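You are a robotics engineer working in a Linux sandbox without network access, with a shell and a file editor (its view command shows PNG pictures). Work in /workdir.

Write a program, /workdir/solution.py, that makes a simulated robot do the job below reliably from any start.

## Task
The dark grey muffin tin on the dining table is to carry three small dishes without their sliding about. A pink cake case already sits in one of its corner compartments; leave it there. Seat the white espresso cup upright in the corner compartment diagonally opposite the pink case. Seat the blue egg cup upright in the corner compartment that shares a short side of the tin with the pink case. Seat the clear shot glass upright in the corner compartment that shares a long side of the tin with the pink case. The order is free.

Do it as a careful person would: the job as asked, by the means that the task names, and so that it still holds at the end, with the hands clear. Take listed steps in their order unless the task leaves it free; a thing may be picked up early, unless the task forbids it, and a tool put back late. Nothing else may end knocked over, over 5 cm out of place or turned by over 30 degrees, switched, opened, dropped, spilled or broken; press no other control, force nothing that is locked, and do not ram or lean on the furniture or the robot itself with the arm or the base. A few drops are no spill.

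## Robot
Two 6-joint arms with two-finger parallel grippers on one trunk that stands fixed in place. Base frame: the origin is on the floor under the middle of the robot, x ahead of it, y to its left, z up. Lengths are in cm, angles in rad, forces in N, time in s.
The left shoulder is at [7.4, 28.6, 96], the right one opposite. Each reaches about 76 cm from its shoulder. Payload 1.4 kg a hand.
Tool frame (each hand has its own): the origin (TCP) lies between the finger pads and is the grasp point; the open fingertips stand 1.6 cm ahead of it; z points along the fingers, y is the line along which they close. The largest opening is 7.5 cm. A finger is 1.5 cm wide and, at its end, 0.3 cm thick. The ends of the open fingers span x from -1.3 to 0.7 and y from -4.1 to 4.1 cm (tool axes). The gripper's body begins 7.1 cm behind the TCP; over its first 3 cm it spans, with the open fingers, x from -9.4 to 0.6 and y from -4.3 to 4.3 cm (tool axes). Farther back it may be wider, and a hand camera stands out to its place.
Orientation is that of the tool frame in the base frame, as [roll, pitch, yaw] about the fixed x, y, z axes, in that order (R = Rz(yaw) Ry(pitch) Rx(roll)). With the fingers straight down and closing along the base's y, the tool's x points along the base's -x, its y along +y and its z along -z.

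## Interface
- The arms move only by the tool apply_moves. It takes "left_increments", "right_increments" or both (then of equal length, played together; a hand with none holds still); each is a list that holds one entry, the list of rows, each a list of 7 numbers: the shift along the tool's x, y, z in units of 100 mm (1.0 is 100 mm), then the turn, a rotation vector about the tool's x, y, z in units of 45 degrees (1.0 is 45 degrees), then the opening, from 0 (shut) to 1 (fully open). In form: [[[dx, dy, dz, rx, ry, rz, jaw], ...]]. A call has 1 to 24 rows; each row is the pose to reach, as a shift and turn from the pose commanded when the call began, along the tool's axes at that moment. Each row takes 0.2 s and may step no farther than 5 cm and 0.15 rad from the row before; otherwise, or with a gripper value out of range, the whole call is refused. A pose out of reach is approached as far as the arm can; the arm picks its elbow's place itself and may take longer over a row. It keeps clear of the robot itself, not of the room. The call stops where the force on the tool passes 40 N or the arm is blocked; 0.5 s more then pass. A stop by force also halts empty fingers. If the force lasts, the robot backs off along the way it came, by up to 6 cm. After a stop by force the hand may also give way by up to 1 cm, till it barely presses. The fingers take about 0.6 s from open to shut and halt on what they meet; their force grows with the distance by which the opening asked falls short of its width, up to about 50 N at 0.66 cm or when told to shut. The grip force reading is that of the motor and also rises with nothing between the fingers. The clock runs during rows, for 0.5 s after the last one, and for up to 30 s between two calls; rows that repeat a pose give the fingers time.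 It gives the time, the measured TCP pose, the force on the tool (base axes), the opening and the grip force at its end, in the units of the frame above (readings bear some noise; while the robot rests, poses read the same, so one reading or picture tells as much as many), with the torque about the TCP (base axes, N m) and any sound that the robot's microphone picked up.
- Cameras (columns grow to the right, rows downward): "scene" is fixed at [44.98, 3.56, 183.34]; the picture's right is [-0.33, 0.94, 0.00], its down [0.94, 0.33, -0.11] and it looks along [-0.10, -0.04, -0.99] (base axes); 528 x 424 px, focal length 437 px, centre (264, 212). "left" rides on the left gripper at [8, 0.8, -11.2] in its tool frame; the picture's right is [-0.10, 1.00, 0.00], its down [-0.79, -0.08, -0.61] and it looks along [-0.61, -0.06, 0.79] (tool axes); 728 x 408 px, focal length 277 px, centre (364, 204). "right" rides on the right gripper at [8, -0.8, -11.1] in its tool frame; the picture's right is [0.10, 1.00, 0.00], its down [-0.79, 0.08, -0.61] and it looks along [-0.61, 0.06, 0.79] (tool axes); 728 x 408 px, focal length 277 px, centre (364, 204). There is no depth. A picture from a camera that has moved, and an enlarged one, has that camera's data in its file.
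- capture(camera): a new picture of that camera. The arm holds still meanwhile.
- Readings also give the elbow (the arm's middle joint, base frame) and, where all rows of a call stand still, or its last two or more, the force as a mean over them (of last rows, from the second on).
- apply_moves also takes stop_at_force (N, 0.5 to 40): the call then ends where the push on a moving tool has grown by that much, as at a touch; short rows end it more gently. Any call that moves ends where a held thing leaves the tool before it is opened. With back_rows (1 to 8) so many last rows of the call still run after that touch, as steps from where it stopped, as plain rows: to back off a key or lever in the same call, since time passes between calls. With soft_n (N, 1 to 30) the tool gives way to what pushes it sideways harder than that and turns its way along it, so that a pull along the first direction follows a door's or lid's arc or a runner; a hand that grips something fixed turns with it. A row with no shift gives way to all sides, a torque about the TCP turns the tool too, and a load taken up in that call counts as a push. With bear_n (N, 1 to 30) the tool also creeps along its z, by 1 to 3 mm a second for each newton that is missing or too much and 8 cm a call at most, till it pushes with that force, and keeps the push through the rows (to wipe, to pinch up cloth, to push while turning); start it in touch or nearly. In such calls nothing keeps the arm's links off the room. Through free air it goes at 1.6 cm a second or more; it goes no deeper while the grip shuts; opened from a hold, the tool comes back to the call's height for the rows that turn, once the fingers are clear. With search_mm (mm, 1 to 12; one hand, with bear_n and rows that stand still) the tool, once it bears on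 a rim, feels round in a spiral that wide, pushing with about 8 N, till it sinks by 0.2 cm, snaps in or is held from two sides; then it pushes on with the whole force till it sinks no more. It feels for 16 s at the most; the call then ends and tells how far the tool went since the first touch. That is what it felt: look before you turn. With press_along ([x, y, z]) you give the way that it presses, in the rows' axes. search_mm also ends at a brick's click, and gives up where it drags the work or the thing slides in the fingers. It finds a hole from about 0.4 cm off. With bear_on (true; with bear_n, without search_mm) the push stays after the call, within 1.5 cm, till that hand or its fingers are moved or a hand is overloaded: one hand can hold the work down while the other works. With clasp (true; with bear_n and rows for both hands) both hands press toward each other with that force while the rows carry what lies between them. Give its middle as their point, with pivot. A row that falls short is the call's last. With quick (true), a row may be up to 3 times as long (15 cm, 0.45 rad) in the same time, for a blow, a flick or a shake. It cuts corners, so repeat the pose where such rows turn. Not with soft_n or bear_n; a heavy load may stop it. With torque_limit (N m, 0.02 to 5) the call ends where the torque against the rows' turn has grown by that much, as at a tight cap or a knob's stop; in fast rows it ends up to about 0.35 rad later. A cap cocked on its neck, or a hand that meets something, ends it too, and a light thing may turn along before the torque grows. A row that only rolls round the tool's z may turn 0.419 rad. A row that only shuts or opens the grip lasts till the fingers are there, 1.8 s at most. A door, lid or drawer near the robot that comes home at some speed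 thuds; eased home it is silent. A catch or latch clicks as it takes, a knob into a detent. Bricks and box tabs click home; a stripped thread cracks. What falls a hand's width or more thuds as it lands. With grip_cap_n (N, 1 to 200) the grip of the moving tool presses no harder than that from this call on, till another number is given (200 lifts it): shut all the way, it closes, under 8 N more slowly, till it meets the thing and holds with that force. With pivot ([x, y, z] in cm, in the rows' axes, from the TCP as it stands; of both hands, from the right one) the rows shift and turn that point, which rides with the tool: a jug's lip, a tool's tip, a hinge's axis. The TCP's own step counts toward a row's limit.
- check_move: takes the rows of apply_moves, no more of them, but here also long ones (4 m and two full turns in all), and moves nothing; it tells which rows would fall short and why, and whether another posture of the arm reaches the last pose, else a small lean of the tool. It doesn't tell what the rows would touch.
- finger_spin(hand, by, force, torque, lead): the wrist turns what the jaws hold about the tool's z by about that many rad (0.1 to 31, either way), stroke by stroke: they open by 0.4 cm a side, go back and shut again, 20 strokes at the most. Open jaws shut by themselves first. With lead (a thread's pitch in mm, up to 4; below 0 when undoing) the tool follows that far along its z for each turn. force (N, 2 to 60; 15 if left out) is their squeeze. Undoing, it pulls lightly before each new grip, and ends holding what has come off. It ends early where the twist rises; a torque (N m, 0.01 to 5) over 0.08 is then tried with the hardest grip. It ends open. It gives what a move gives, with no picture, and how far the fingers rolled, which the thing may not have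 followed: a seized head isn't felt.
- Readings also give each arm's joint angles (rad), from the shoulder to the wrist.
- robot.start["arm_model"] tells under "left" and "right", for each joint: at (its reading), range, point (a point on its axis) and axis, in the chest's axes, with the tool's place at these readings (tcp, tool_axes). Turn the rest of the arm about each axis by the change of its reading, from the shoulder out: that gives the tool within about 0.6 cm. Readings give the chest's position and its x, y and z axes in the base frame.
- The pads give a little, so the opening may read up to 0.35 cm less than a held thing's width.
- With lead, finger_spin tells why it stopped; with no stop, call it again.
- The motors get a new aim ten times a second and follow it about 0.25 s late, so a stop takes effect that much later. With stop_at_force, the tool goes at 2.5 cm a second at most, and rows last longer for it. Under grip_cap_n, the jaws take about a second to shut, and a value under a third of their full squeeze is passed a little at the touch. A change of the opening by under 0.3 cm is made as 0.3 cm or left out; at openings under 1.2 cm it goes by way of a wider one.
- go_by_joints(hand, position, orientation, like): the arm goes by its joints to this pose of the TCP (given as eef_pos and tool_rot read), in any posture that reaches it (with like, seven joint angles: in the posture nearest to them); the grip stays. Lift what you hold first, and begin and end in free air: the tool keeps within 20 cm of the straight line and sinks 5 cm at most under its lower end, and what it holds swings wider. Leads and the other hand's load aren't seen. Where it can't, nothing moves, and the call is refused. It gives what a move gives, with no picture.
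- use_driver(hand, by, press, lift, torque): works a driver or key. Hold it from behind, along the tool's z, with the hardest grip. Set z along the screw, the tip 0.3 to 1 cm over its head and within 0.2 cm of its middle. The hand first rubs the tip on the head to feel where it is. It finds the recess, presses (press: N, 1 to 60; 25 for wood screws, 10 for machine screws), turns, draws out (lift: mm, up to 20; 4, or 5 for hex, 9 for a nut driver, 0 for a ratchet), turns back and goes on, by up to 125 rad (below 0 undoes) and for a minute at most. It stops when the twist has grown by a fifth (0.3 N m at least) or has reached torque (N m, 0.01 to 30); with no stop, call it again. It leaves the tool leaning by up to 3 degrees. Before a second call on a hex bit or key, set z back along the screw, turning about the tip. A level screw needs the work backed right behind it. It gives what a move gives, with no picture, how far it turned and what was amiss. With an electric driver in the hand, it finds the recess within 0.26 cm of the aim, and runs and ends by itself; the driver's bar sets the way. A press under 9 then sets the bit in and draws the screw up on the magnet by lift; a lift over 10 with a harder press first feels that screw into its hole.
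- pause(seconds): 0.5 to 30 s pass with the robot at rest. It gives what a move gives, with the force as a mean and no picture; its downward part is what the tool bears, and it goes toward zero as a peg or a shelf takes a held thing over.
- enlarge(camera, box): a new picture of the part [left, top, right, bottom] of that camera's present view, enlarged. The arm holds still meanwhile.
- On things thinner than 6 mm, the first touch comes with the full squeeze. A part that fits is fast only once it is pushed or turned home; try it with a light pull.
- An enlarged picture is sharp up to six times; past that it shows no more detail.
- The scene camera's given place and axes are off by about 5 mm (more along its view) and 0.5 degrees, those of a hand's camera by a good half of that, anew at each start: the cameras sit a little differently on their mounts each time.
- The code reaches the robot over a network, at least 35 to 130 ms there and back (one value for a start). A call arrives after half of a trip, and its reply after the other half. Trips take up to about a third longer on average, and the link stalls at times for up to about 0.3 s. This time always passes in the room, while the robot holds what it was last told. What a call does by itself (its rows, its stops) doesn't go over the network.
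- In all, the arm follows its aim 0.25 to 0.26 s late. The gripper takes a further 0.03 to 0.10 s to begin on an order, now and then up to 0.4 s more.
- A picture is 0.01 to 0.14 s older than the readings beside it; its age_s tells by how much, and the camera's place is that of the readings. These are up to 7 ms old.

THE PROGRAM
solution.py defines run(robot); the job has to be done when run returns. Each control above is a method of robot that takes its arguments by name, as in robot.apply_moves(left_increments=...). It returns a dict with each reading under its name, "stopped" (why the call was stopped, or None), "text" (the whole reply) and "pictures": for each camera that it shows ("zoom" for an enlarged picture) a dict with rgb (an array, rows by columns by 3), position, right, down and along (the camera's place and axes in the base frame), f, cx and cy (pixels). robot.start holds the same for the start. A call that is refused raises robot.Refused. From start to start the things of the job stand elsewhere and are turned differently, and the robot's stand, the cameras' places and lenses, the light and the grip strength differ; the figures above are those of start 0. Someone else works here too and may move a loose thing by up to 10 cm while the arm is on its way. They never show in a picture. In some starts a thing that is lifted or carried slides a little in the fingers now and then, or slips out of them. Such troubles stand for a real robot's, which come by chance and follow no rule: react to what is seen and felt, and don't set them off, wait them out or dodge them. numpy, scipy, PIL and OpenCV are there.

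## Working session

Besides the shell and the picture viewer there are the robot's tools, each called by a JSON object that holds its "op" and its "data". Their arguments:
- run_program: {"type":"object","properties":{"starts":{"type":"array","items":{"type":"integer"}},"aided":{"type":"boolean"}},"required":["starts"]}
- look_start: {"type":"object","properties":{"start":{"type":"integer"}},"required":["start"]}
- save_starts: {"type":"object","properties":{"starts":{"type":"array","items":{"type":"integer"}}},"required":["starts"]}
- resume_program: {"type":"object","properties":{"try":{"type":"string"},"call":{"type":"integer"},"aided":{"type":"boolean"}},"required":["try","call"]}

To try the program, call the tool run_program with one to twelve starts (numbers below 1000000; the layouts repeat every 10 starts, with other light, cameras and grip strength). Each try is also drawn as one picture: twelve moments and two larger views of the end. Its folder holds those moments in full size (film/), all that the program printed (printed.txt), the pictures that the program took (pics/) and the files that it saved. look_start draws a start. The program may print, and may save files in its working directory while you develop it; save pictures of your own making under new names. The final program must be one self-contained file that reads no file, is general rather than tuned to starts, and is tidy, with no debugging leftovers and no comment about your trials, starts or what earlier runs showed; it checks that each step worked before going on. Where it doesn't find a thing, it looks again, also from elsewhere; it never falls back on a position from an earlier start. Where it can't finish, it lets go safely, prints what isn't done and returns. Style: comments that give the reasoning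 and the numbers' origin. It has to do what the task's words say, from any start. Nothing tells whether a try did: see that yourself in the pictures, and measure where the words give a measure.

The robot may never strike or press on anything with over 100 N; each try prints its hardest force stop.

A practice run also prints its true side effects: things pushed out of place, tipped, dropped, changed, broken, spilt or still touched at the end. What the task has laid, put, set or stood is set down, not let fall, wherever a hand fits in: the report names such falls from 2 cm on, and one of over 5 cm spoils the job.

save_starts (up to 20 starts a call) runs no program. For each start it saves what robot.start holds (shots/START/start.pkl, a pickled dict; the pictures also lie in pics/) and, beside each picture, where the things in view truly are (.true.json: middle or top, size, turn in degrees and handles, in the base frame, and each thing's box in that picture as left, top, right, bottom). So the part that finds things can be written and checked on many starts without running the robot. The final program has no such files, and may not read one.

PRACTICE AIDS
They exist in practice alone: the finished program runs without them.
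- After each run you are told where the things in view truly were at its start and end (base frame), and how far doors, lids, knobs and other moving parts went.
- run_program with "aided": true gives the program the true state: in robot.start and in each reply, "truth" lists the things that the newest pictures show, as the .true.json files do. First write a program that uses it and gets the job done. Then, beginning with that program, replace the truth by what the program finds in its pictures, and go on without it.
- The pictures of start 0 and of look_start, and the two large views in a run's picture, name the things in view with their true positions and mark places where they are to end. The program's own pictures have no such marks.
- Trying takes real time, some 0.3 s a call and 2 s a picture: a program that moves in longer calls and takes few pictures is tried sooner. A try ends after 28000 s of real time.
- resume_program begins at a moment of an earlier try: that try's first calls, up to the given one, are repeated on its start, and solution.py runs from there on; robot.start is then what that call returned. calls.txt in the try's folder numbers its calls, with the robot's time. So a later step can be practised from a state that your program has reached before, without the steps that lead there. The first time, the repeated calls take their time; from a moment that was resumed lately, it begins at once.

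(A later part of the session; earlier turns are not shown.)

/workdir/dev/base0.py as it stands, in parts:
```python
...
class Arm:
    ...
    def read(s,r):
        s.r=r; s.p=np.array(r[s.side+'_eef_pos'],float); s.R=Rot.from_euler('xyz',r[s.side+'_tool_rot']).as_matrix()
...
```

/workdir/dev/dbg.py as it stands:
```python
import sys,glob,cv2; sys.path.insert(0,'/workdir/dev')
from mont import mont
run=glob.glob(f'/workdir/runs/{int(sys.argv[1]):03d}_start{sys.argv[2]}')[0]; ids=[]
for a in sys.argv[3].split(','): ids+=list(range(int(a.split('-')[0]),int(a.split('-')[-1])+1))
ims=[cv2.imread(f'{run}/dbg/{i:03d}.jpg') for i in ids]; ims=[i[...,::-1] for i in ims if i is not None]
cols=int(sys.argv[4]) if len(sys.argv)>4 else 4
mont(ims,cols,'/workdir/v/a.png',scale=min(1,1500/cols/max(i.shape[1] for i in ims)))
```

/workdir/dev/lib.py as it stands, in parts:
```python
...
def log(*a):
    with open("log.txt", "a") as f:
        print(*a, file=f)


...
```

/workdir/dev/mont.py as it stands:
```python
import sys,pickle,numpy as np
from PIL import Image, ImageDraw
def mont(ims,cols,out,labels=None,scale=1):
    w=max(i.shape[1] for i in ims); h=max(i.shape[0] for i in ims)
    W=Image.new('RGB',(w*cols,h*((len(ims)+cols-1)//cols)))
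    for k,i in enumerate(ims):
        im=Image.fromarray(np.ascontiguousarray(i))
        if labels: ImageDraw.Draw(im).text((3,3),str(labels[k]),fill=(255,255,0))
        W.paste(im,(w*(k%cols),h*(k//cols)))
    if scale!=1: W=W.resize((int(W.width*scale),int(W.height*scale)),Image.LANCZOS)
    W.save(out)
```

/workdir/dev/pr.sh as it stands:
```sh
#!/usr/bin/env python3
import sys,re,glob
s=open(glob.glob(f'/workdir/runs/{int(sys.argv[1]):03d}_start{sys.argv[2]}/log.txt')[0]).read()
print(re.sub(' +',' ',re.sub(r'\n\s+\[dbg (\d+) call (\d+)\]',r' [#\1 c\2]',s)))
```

```bash
cd /workdir; dev/pr.sh 12 2 | grep "ADVANCE shot" -B14 -A12 | tail -60 | cut -c1-170;  dev/pr.sh 12 0 | sed -n 8,75p | cut -c1-170; python3 dev/dbg.py 12 0 73,74,71,77 2
```

```text
 align right 0.84 n224 rot [-0.2 0.1 -0. ] shift [-0.1 -0.04 -0.3 ] [#17 c34]
 fit shot glass E56 0.73 n149 col [0.04 0.05 0.06] at [ 37.89 -30.42 78.92] moved [ 0.1 -0. 0.2] tilt 0 hd -36 [#18 c35]
 PLAN stage 0 cost 0.1 goal [ 40.4 -17.1 79.2] tilt 0 right grip [-0.3 0. -0.4] pitch 5 z [ 0.08 -0.04 -1. ] y [0.5 0.87 0. ] gap 6.1
 move right [ 37.3 -30. 87.1] miss [-0.03 -0.03 0.07] gap 7.5
 align right 0.88 n142 rot [ 1.4 0.2 -0.3] shift [ 0.01 -0.15 -0.04] [#19 c38]
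 fit shot glass E57 0.74 n147 col [0.01 0.04 0.05] at [ 37.9 -30.42 78.87] moved [0. 0. 0.1] tilt 0 hd -13 [#20 c39]
 grip error [-0.04 0.08 -5.91]
 move right [ 37.5 -30.2 84.2] miss [ 0.06 -0.13 -0.02] gap 6.04
 align right 0.91 n121 rot [0.2 0. 0.1] shift [-0.03 -0.05 -0.04] [#21 c41]
 fit shot glass E57 0.73 n148 col [0.02 0.04 0.05] at [ 37.91 -30.42 78.87] moved [0. 0. 0.] tilt 0 hd 17 [#22 c42]
--
 move left [54.5 8.5 86.2] miss [ 0.36 -0.14 -0.02] gap 6.0
 align left 0.87 n201 rot [ 0. -0. 0.2] shift [0.01 0.2 0.07] [#61 c116]
 fit egg cup E66 0.85 n131 col [0.22 0.58 0.75] at [57.17 6.91 78.91] moved [-0. 0.1 -0.1] tilt 0 hd 109 [#62 c117]
 move left [23.4 50.7 98. ] miss [0.04 0.06 0.42] gap 7.5
SURVEY tin [48.62 -5.1 79.35] [0. 1. 0.]
 fit egg cup E80 0.88 n151 col [0.35 0.7 0.85] at [56.99 6.85 79.75] moved [-0.2 -0.1 0.8] tilt 1 hd -169 [#63 c121]
 fit espresso cup E38 0.62 n139 col [-0. 0. 0.01] at [ 47.64 -26.09 83.04] moved [-0. -0. -0.] tilt 1 hd 139 [#64 c122]
 fit shot glass E33 0.59 n136 col [-0.03 0.03 0.04] at [ 40.08 -17.11 79.73] moved [-0.1 -0. 0.1] tilt 3 hd 158 [#65 c123]
 fit shot glass E32 0.59 n136 col [-0.03 0.03 0.05] at [ 40.08 -17.12 79.7 ] moved [-0. 0.1 0.3] tilt 3 hd 158 [#66 c123]
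 fit shot glass E51 0.72 n136 col [-0.01 0.03 0.05] at [ 40.12 -17.81 79.68] moved [ 0.2 -0.1 0.4] tilt 16 hd 103 [#67 c123]
 fit shot glass E57 0.77 n136 col [0. 0.04 0.05] at [ 40.61 -17.35 79.77] moved [-0. 0.1 0.6] tilt 15 hd 156 [#68 c123]
 fit shot glass E54 0.74 n137 col [-0.03 0.03 0.05] at [ 39.91 -17.21 79.89] moved [-0.1 -0.3 0.6] tilt 4 hd 79 [#69 c123]
 fit shot glass E43 0.70 n121 col [0.01 0.03 0.05] at [ 40.11 -17.95 79. ] moved [ 0.1 -0.2 0.1] tilt 16 hd 98 [#70 c123]
 fit shot glass E47 0.74 n122 col [-0.02 0.03 0.05] at [ 39.74 -17.54 79.88] moved [-0. 0.1 0.7] tilt 11 hd 67 [#71 c123] [#72 c123]
ADVANCE shot glass
 move right [ 38.8 -18. 90.6] miss [ 0.06 -0.12 0.03] gap 7.48
 fingers 0.67 [ 0.05 0.35 -0.21]
 align right 0.84 n191 rot [-0.2 -0.2 0.1] shift [-0.02 0.08 -0.01] [#73 c125]
 fit shot glass E51 0.73 n137 col [-0. 0.05 0.07] at [ 40.02 -17.15 79.39] moved [ 0.1 -0.1 -0.3] tilt 0 hd -129 [#74 c126]
 fit shot glass E51 0.72 n137 col [-0. 0.05 0.07] at [ 40.02 -17.15 79.39] moved [0. 0.1 0. ] tilt 0 hd -126 [#75 c126]
 fit shot glass E20 0.54 n106 col [0.04 0.05 0.07] at [ 41.79 -15.66 78.34] moved [ 0.3 0.3 -1. ] tilt 36 hd -133 [#76 c126]
 fit shot glass E18 0.56 n87 col [0.04 0.06 0.08] at [ 42.3 -16.33 78.63] moved [ 0.5 0.3 -0.7] tilt 41 hd -163 [#77 c126]
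 fit shot glass E23 0.54 n125 col [0.02 0.05 0.06] at [ 41.47 -16.49 78.11] moved [ 0.7 0.2 -1.3] tilt 19 hd -159 [#78 c126]
 fit shot glass E39 0.66 n125 col [-0. 0.05 0.07] at [ 40.42 -17.08 78.92] moved [ 0.2 -0. -0.3] tilt 3 hd -176 [#79 c126]
 fit shot glass E33 0.61 n126 col [0.03 0.06 0.07] at [ 41.35 -16.06 78.45] moved [ 0.3 0.2 -0.9] tilt 24 hd -134 [#80 c126]
 move right [ 23.4 -50.7 98. ] miss [ 0.15 -0.12 0.37] gap 7.48
SURVEY tin [48.62 -5.1 79.35] [0. 1. 0.]
 fit egg cup E80 0.88 n151 col [0.35 0.72 0.9 ] at [56.98 6.83 79.84] moved [-0. -0. 0.1] tilt 1 hd -179 [#81 c129]
 fit espresso cup E35 0.60 n139 col [-0. 0. 0.01] at [ 47.64 -26.13 83.05] moved [-0. -0. 0.] tilt 1 hd 132 [#82 c130]
 fit shot glass E31 0.58 n135 col [-0.03 0.03 0.04] at [ 40.04 -17.15 79.72] moved [-0.1 0.1 0.3] tilt 3 hd 134 [#83 c131]
 fit shot glass E48 0.69 n141 col [-0.02 0.03 0.05] at [ 39.92 -17.09 79.91] moved [-0. 0.1 0.6] tilt 1 hd 82 [#84 c131]
 fit shot glass E50 0.72 n135 col [-0.01 0.03 0.05] at [ 40.09 -17.79 79.78] moved [-0.1 -0. 0.5] tilt 16 hd 101 [#85 c131]
 fit shot glass E56 0.77 n132 col [-0.01 0.03 0.04] at [ 40.55 -17.62 79.74] moved [0. 0.1 0.5] tilt 17 hd 137 [#86 c131]
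 fit shot glass E52 0.73 n136 col [-0.03 0.03 0.04] at [ 39.84 -17.5 79.93] moved [-0.1 0. 0.6] tilt 10 hd 80 [#87 c131]
 fit shot glass E50 0.72 n135 col [0. 0.04 0.05] at [ 40.59 -17.27 79.59] moved [ 0.1 -0.4 0.3] tilt 13 hd 162 [#88 c131]
 fit shot glass E41 0.69 n122 col [0.01 0.03 0.05] at [ 40.11 -18.04 79.14] moved [ 0.2 -0.1 0.2] tilt 20 hd 93 [#89 c131] [#90 c131]
ADVANCE shot glass
 move right [ 38.7 -18.3 90.6] miss [ 0.08 -0.09 -0.01] gap 7.48
 fingers 0.67 [ 0.05 0.35 -0.16]
 align right 0.85 n191 rot [ 0. 0. -0.1] shift [-0.01 -0. -0.01] [#91 c133]
 fit shot glass E49 0.71 n137 col [-0. 0.04 0.07] at [ 40. -17.15 79.42] moved [ 0. -0.1 -0.2] tilt 0 hd -135 [#92 c134]
 fit shot glass E50 0.72 n136 col [-0. 0.04 0.07] at [ 40.01 -17.15 79.4 ] moved [0.1 0. 0.1] tilt 0 hd -132 [#93 c134]
 fit shot glass E9 0.43 n114 col [0.04 0.06 0.07] at [ 42.4 -16.11 78.65] moved [ 0.3 0.2 -0.8] tilt 44 hd -158 [#94 c134]
 fit shot glass E25 0.56 n123 col [0.03 0.05 0.07] at [ 41.65 -15.64 78.69] moved [ 0.3 0.2 -0.6] tilt 37 hd -131 [#95 c134]
 fit shot glass E32 0.60 n128 col [0.04 0.06 0.07] at [ 41.32 -16.23 78.5 ] moved [ 0.3 0.1 -0.9] tilt 22 hd -140 [#96 c134]
 fit shot glass E27 0.57 n123 col [0.03 0.06 0.07] at [ 42.29 -16.74 78.59] moved [ 0.4 0. -0.5] tilt 39 hd 178 [#97 c134]
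 fit shot glass E45 0.71 n126 col [0. 0.04 0.07] at [ 40.01 -17.15 79.41] moved [-0.1 -0.2 0.2] tilt 0 hd -136 [#98 c134]
 move right [ 23.4 -50.7 98. ] miss [ 0.19 -0.1 0.35] gap 7.48
SURVEY tin [48.63 -5.1 79.35] [0. 1. 0.]
 fit egg cup E84 0.91 n149 col [0.3 0.44 0.88] at [50.89 31.42 79.14] moved [-0. -0.2 0.7] tilt 0 hd -65 [#0 c3]
 fit espresso cup E82 0.94 n139 col [-0.07 -0.06 -0.05] at [ 48.47 -28.13 79.14] moved [-0. 0.3 0.4] tilt 0 hd 13 [#1 c4]
 fit shot glass E53 0.71 n147 col [-0.07 -0.04 -0.04] at [ 36.94 -27.04 78.53] moved [-0.1 -0.7 -0.2] tilt 1 hd 67 [#2 c5] [#3 c5]
ADVANCE espresso cup
 move right [43.4 -8.2 93.1] miss [0.09 0.2 0.16] gap 7.49
 fingers 0.73 [-0.41 0.35 0.13]
 align right 0.83 n248 rot [-2.8 1. -0.9] shift [-0.03 -0.14 -0.13] [#4 c7]
 move right [ 46.6 -28.2 89.6] miss [ 0.04 0.03 -0.14] gap 7.49
 fingers 0.86 [-0.42 0.35 0.17]
 align right 0.89 n221 rot [-0.4 0.1 -0.4] shift [-0.13 0. -0.02] [#5 c9]
 fit espresso cup E72 0.87 n138 col [-0.05 -0.03 -0.02] at [ 48.47 -28.18 78.75] moved [ 0. -0.1 0. ] tilt 1 hd -20 [#6 c10]
 PLAN stage 0 cost 0.7 goal [ 57.3 -16.9 79.9] tilt 0 right grip [-0.5 0. -0.3] pitch 25 z [ 0.42 -0. -0.91] y [0. 1. 0.] gap 7.7
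 move right [ 45.6 -28.2 86.4] miss [ 0.02 -0.02 -0.1 ] gap 7.49
 fingers 0.85 [-0.43 0.35 0.21]
 align right 0.91 n186 rot [ 0. -0.1 0.4] shift [ 0.16 0.23 -0.33] [#7 c13]
 fit espresso cup E75 0.85 n150 col [-0.04 -0.03 -0.02] at [ 48.45 -28.2 78.8 ] moved [-0. -0. 0.1] tilt 0 hd -7 [#8 c14]
 grip error [ 0.07 -0.18 -6.22]
 move right [ 46.9 -28.2 83.8] miss [0.14 0.06 0.06] gap 7.49
 fingers 0.84 [-0.42 0.35 0.19]
 align right 0.89 n157 rot [0. 0. 0.1] shift [ 0.03 0.01 -0.05] [#9 c16]
 fit espresso cup E70 0.81 n150 col [-0.04 -0.03 -0.02] at [ 48.45 -28.19 78.8 ] moved [ 0. 0. -0.] tilt 0 hd -12 [#10 c17]
 grip error [-0.09 0.06 -3.04]
 move right [ 48.2 -28.2 81. ] miss [-0.07 -0.07 0.07] gap 7.49
 fingers 0.91 [-0.43 0.35 0.2 ]
 align right 0.89 n125 rot [ 0. -0. -0.3] shift [ 0.06 -0.16 -0.04] [#11 c19]
 fit espresso cup E64 0.78 n149 col [-0.04 -0.03 -0.02] at [ 48.45 -28.19 78.81] moved [-0. -0. 0.] tilt 1 hd -15 [#12 c20]
 grip error [ 0.09 0.11 -0.16]
 TRUTH espresso cup [48.4, -28.2, 78.8] tilt 0 c21
 gap 5.86
 PLAN stage 0 cost 0.4 goal [ 57.3 -16.9 79.9] tilt 0 right grip [-0.6 0. -0.2] pitch 25 z [ 0.41 0.11 -0.91] y [-0.27 0.96 -0. ] gap 7.7
 TRUTH espresso cup [48.2, -28.2, 83.4] tilt 2 c22
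 move right [ 48.3 -28.1 86. ] miss [-0.28 -0.05 -0.32] gap 5.81
 align right 0.90 n164 rot [-0. -0.1 -0.1] shift [-0.03 -0.03 0.12] [#13 c23]
 fit espresso cup E45 0.80 n102 col [-0.03 -0.02 -0.02] at [ 48.34 -28.05 83.38] moved [-0.2 -0. 0.2] tilt 2 hd -177 [#14 c24]
 held [-0.5 -0. -0.46] [-0.39 0. -0.92]
 PLAN stage 0 cost 0.4 goal [ 57.3 -16.9 79.9] tilt 0 right grip [-0.5 -0. -0.5] pitch 23 z [ 0.37 0.1 -0.92] y [-0.26 0.97 0. ] gap 7.7
 TRUTH espresso cup [57.1, -17.5, 83.3] tilt 3 c25
 move right [ 57. -16.9 85.7] miss [-0.17 -0.17 -0.36] gap 5.78
 align right 0.90 n146 rot [0.2 0.1 0.5] shift [-0.06 0.29 0.13] [#15 c26]
 fit espresso cup E46 0.87 n88 col [-0.04 -0.02 -0.01] at [ 57.11 -17.35 83.23] moved [-0.1 -0. 0.1] tilt 2 hd -165 [#16 c27]
 held [-0.4 0. -0.62] [-0.33 -0. -0.94]
 PLAN stage 0 cost 0.7 goal [ 57.3 -16.9 79.9] tilt 0 right grip [-0.4 0. -0.6] pitch 19 z [ 0.29 0.17 -0.94] y [-0.5 0.86 -0. ] gap 7.7
 TRUTH espresso cup [57.1, -17.0, 82.3] tilt 3 c28
 move right [ 57.1 -17. 84.6] miss [-0.22 -0.04 -0.31] gap 5.78
 align right 0.92 n167 rot [ 0.2 0.8 -0. ] shift [-0.06 -0.05 0.08] [#17 c29]
 fit espresso cup E50 0.90 n91 col [-0.03 -0.02 -0.01] at [ 57.11 -16.88 82.2 ] moved [-0.1 -0.1 0. ] tilt 3 hd -153 [#18 c30]
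 held [-0.3 -0. -0.66] [-0.29 -0. -0.96]
 TRUTH espresso cup [56.9, -17.0, 82.5] tilt 2 c31
 move right [ 57. -17. 84.9] miss [-0.18 -0.11 -0.43] gap 5.78
 TRUTH espresso cup [56.9, -17.0, 82.3] tilt 2 c32
 move right [ 57. -17. 84.9] miss [-0.19 0.05 -0.51] gap 5.78
 TRUTH espresso cup [56.9, -17.0, 82.4] tilt 2 c33
 move right [ 57. -17. 84.9] miss [-0.19 -0.15 -0.41] gap 5.78
 align right 0.90 n168 rot [ 0. -0.1 -0.2] shift [ 0.04 -0.16 0.08] [#19 c34]
 fit espresso cup E49 0.87 n96 col [-0.03 -0.02 -0.01] at [ 56.88 -16.9 82.37] moved [-0. 0. 0.] tilt 2 hd -142 [#20 c35]
 held [-0.3 -0. -0.66] [-0.29 -0. -0.96]
 TRUTH espresso cup [57.3, -16.8, 81.2] tilt 7 c36
 move right [ 57. -17. 82.9] miss [-0.01 0.1 0.15] gap 5.78
 align right 0.91 n158 rot [-0. 0.1 -0.1] shift [ 0.03 -0.04 -0.11] [#21 c37]
 fit espresso cup E48 0.92 n85 col [-0.04 -0.02 -0.01] at [ 57.27 -16.71 81.13] moved [-0. -0. -0.1] tilt 7 hd -149 [#22 c38]
 held [-0.25 0. -0.61] [-0.22 -0. -0.98]
 TRUTH espresso cup [57.2, -17.0, 80.0] tilt 7 c39
 move right [ 56.7 -17.2 81.9] miss [0.16 0.08 0.24] gap 5.78
 TRUTH cake case [40.7, 7.0, 78.2] tilt 0 c40
 align right 0.91 n143 rot [ 0. -0.1 -0.1] shift [ 0. -0.05 0.04] [#23 c40]
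 fit espresso cup E28 0.66 n90 col [-0.04 -0.02 -0.01] at [ 57.49 -16.68 79.79] moved [ 0.3 0.2 -0.2] tilt 9 hd -149 [#24 c41]
 fit espresso cup E7 0.42 n93 col [-0.03 -0.02 -0.02] at [ 58. -16.51 79.79] moved [-0.2 -0.3 -0.7] tilt 35 hd -146 [#25 c41]
 held [-0.46 0.01 -0.31] [-0.19 -0. -0.98]
```

View /workdir/v/a.png

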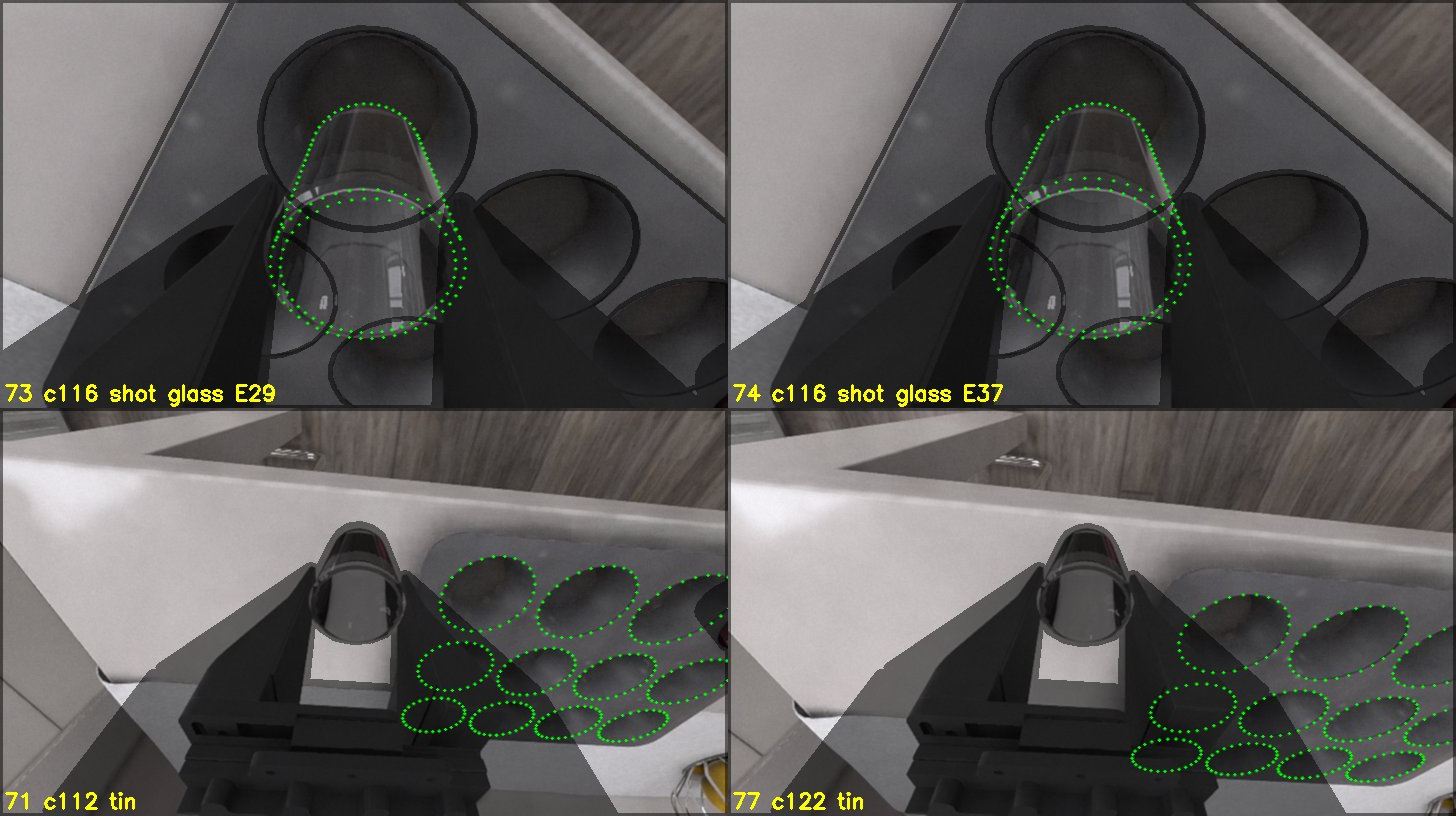

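```bash
cd /workdir; grep -n "GRIP_DEPTH\|BITE\|def grip_pose\|def hold" -A3 dev/parts_v1/*.py | head -40; python3 - <<'E'
import glob,re
for d in sorted(glob.glob('runs/00[89]_start*')+glob.glob('runs/012_*')):
    L=open(d+'/log.txt').read().split('\n'); o=[]; on=False
    for i,l in enumerate(L):
        m=re.match(r'   gap ([\d.]+)',l)
        if m:
            on=float(m.group(1))>5
            if on:
                ge=[x for x in L[:i] if 'grip error' in x][-1:]
                o.append(f'| gap {m.group(1)} {ge[0].strip() if ge else ""}'); first=True
        if on and 'held' in l and first and 'STOP' not in l: o.append(re.sub(' +',' ',l)); first=False
        m=re.match(r'\s+TRUTH espresso cup .* tilt (\d+)',l)
        if m and on: o.append(m.group(1))
    print(d[5:],' '.join(o))
E
```

```text
Traceback (most recent call last):
  File "<stdin>", line 3, in <module>
FileNotFoundError: [Errno 2] No such file or directory: 'runs/008_start0/log.txt'
```

```bash
cd /workdir; grep -n -i "depth\|below the rim" dev/parts_v1/*.py | head; python3 - <<'E'
import glob,re
for d in sorted(glob.glob('runs/009_start*')+glob.glob('runs/012_*')):
    L=open(d+'/log.txt').read().split('\n'); o=[]; on=False
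    for i,l in enumerate(L):
        m=re.match(r'   gap ([\d.]+)',l)
        if m:
            on=float(m.group(1))>5
            if on:
                ge=[x for x in L[:i] if 'grip error' in x][-1:]
                o.append(f'| gap {m.group(1)} {ge[0].strip() if ge else ""}'); first=True
        if on and 'held' in l and first and 'STOP' not in l: o.append(re.sub(' +',' ',l)); first=False
        m=re.match(r'\s+TRUTH espresso cup .* tilt (\d+)',l)
        if m and on: o.append(m.group(1))
    print(d[5:],' '.join(o))
E
```

```text
dev/parts_v1/10_head.py:37:    bite: float         # how far below the rim the fingertips reach
009_start1 | gap 6.16 grip error [ 0.07 -0.07 -0.06] 1  held [-0.51 -0. 0.07] [-0.265 -0.003 -0.964] foot-seat [ -6.46 -12.02 3.98] 0 0 0
009_start10 | gap 5.87 grip error [ 0.16 -0.09  0.05] 0  held [-0.62 0.01 0.12] [-0.342 0.001 -0.94 ] foot-seat [ -9.2 -11.34 4.01] 1 0 0
009_start11 | gap 6.13 grip error [-0.1   0.01  0.12] 1  held [-0.26 0. 0. ] [-0.271 0.008 -0.963] foot-seat [ -6.21 -11.98 4.28] 1 1 1
009_start12 | gap 6.07 grip error [-0.52 -0.15 -0.14] 2  held [0.09 0.01 0.15] [-0.284 -0.007 -0.959] foot-seat [ -8.44 -10.23 3.81] 2 2 1 1 1
009_start13 | gap 6.12 grip error [ 0.01 -0.07  0.  ] 1  held [-0.27 0.02 -0.01] [-0.309 -0.003 -0.951] foot-seat [ -7.07 -11.17 3.88] 1 1 1 1 2 1
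009_start14 | gap 6.08 grip error [0.15 0.1  0.05] 0  held [-0.67 0. -0.15] [-0.26 0.002 -0.966] foot-seat [-10.06 -19.67 3.93] 1 0 0
009_start15 | gap 5.84 grip error [ 0.03 -0.01  0.06] 0 0  held [-0.52 0. -0.13] [-0.259 -0.001 -0.966] foot-seat [-13.51 -11.02 4.02] 1 1 0 0 0
009_start16 | gap 6.03 grip error [-0.1  -0.05  0.08] 1 2 2  held [-0.25 0.01 -0.09] [-0.311 0.002 -0.951] foot-seat [ -7.92 -11.13 3.85] 1 1 1 0 1
009_start17 | gap 6.08 grip error [-0.08 -0.03 -0.16] 2 2  held [-0.5 0. 0.14] [-0.433 0.009 -0.901] foot-seat [-10.71 -11.92 3.38] 1 1 1 2 2
009_start18 | gap 6.12 grip error [ 0.   -0.2  -0.04] 1  held [-0.44 -0. 0.06] [-0.264 -0.007 -0.965] foot-seat [ -6.52 -11.76 3.64] 0 0 0 0
009_start19 | gap 6.12 grip error [ 0.05 -0.14 -0.07] 1  held [-0.55 0.01 0.11] [-0.302 -0.011 -0.953] foot-seat [-8.93 -9.75 3.67] 1 1 1 1 2
009_start2 | gap 6.08 grip error [ 0.07 -0.08 -0.14] 1 1  held [-0.44 -0.01 0.21] [-0.259 -0.006 -0.966] foot-seat [ -8.35 -10.32 3.78] 1 0 0 0 1 0
012_start0 | gap 5.86 grip error [ 0.09  0.11 -0.16] 2  held [-0.5 -0. -0.46] [-0.39 0. -0.92] 3 3 2 2 2 7 7 8 8 | gap 6.07 grip error [-0.05 -0.23 -0.01] 8  held [-0.18 -0. -0.36] [-0.43 -0.03 -0.9 ] 0 0 0 0 1
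012_start1 | gap 6.08 grip error [ 0.05 -0.03 -0.  ] 1  held [-0.4 -0. -0.45] [-0.17 -0. -0.98] 0 0 1 1
012_start17 | gap 6.04 grip error [ 0.01 -0.08 -0.04] 1  held [-0.1 0.02 -0.38] [-0.43 -0.01 -0.9 ] 0 0 0 1 2 1 1 2 2 4
012_start2 | gap 6.0 grip error [-0.04  0.05 -0.15] 0 TROUBLE stopped in row 7 (right hand): the held thing left the tool; the commanded pose is now the measured one | gap 6.08 grip error [-0.12  0.01  0.09] 1 0  held [-0.35 -0.01 -0.36] [-0.35 -0.01 -0.94] 1 1 1 0 0 1 1 1
```

```bash
cd /workdir; dev/pr.sh 12 17 | grep -v "align\|fingers" | sed -n 22,72p | cut -c1-170; grep -n "Dish(" -A1 dev/parts_v1/10_head.py
```

```text
 grip error [-0.02 -0.14 -3.09]
 move right [ 51.6 -31. 81. ] miss [-0.01 0.12 0.03] gap 7.5
 fit espresso cup E70 0.84 n143 col [-0.13 -0.11 -0.1 ] at [ 51.94 -30.98 78.81] moved [0. 0. 0.] tilt 0 hd -19 [#12 c21]
 grip error [ 0.01 -0.08 -0.04]
 TRUTH espresso cup [52.1, -29.0, 78.8] tilt 0 c22
 gap 6.04
 PLAN stage 0 cost 0.6 goal [ 62.1 -19.1 79.9] tilt 0 right grip [-0.5 0. -0.3] pitch 25 z [ 0.41 0.11 -0.91] y [-0.26 0.97 0. ] gap 7.7
 TRUTH espresso cup [51.9, -29.0, 82.9] tilt 1 c23
 move right [ 52.1 -31.1 85.9] miss [-0.13 -0.06 -0.41] gap 6.04
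 fit espresso cup E43 0.75 n109 col [-0.12 -0.1 -0.04] at [ 51.78 -31.1 82.91] moved [-0.4 0. -0.1] tilt 2 hd -18 [#14 c25]
 held [-0.1 0.02 -0.38] [-0.43 -0.01 -0.9 ]
 PLAN stage 0 cost 0.7 goal [ 62.1 -19.1 79.9] tilt 0 right grip [-0.1 0. -0.4] pitch 26 z [ 0.42 0.11 -0.9 ] y [-0.28 0.96 -0.01] gap 7.7
 TRUTH espresso cup [62.0, -17.8, 83.2] tilt 0 c26
 move right [ 62.2 -19.1 86. ] miss [-0.12 -0.13 -0.3 ] gap 6.04
 fit espresso cup E51 0.83 n106 col [-0.11 -0.1 -0.07] at [ 61.84 -19.94 83.23] moved [-0. -0. 0.] tilt 1 hd -25 [#16 c28]
 held [-0.09 0.02 -0.39] [-0.44 -0.01 -0.9 ]
 TRUTH espresso cup [62.2, -17.2, 82.5] tilt 0 c29
 move right [ 62.2 -19.1 85.2] miss [-0. -0.12 -0.31] gap 6.04
 TRUTH espresso cup [62.3, -17.0, 82.1] tilt 0 c30
 move right [ 62.2 -19.1 85.2] miss [ 0.06 0.03 -0.56] gap 6.04
 TRUTH espresso cup [61.9, -17.1, 82.0] tilt 1 c31
 move right [ 62.2 -19.1 85.2] miss [-0.32 -0.07 -0.67] gap 6.04
 fit espresso cup E46 0.81 n99 col [-0.11 -0.1 -0.09] at [ 61.67 -19.22 81.99] moved [-0. -0. 0.] tilt 1 hd 14 [#18 c33]
 held [-0.09 0.02 -0.4 ] [-0.44 -0.01 -0.9 ]
 TRUTH espresso cup [62.1, -16.9, 80.5] tilt 2 c34
 move right [ 62.2 -19.1 83.2] miss [-0.12 0.08 -0.43] gap 5.95
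 TRUTH espresso cup [62.0, -16.9, 80.9] tilt 1 c35
 move right [ 62.2 -19.1 83.2] miss [-0.24 -0.05 0.07] gap 5.95
 TRUTH espresso cup [62.0, -16.9, 81.0] tilt 1 c37
 fit espresso cup E49 0.85 n98 col [-0.11 -0.1 -0.1 ] at [ 61.78 -19.03 80.97] moved [-0.2 -0. 0. ] tilt 1 hd -155 [#20 c37]
 held [ 0.05 0.03 -0.48] [-0.41 -0.01 -0.91]
 TRUTH espresso cup [62.3, -17.0, 80.1] tilt 2 c38
 TRUTH cake case [45.6, 7.0, 78.2] tilt 0 c38
 move right [ 62.2 -19.2 82. ] miss [-0.01 0. 0.29] gap 5.95
 fit espresso cup E40 0.80 n88 col [-0.11 -0.1 -0.1 ] at [ 62.08 -19.17 80.07] moved [0. 0. 0.] tilt 2 hd -155 [#22 c40]
 held [ 0.04 0.03 -0.48] [-0.41 -0.01 -0.91]
 down [0.04 0.01 0.22]
 TRUTH espresso cup [62.3, -17.0, 80.2] tilt 2 c41
 TRUTH espresso cup [62.3, -17.0, 79.9] tilt 4 c42
 move right [ 59.8 -19.7 87.9] miss [0.3 0.02 0.59] gap 7.5
 fit espresso cup E62 0.85 n125 col [-0.13 -0.1 -0.1 ] at [ 62.06 -19.16 79.86] moved [-0.1 -0.1 -0.5] tilt 4 hd -170 [#24 c46]
 move right [ 23.3 -50.7 98. ] miss [ 0.23 -0.16 0.76] gap 7.5
SURVEY tin [53.82 -7.12 79.35] [0.002 1. 0. ]
 fit egg cup E89 0.92 n157 col [0.18 0.55 0.7 ] at [54.33 27.15 78.39] moved [-0. 0. -0.] tilt 1 hd 93 [#25 c49]
 fit espresso cup E69 0.92 n121 col [-0.1 -0.08 -0.07] at [ 62.14 -19.11 80.53] moved [0.1 0.1 0.7] tilt 4 hd 174 [#26 c50]
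 fit shot glass E47 0.67 n147 col [-0.11 -0.07 -0.07] at [ 44.13 -36.31 78.25] moved [ 0.1 0. -0.5] tilt 3 hd 46 [#27 c51] [#28 c51]
ADVANCE shot glass
 move right [ 42.3 -35.9 89.6] miss [0.15 0.1 0.15] gap 7.5
 fit shot glass E67 0.80 n149 col [-0.13 -0.11 -0.1 ] at [ 44.24 -36.06 78.87] moved [0. 0.1 0.1] tilt 0 hd -13 [#30 c54]
 PLAN stage 0 cost 0.0 goal [ 45.5 -19.1 79.2] tilt 0 right grip [-0.2 0. -0.4] pitch 0 z [ 0. 0. -1.] y [0. 1. 0.] gap 6.1
 move right [ 44.1 -36.1 87.1] miss [0.28 0.06 0.27] gap 7.5
49:CUP = Dish("espresso cup", ((1.8, 0), (2.8, 1.5), (3.08, 5.5)), 2.78, 1.6, (-1.5, -1))
50:GLASS = Dish("shot glass", ((1.7, 0), (2.28, 5.5)), 2.05, 1.9, (-1.5, 1))
51:EGG_CUP = Dish("egg cup", ((1.98, 0), (1.88, 0.4), (0.75, 1.2), (0.9, 1.45), (2.0, 2.6),
52-                           (2.27, 4.8)), 2.01, 1.5, (1.5, -1))
```

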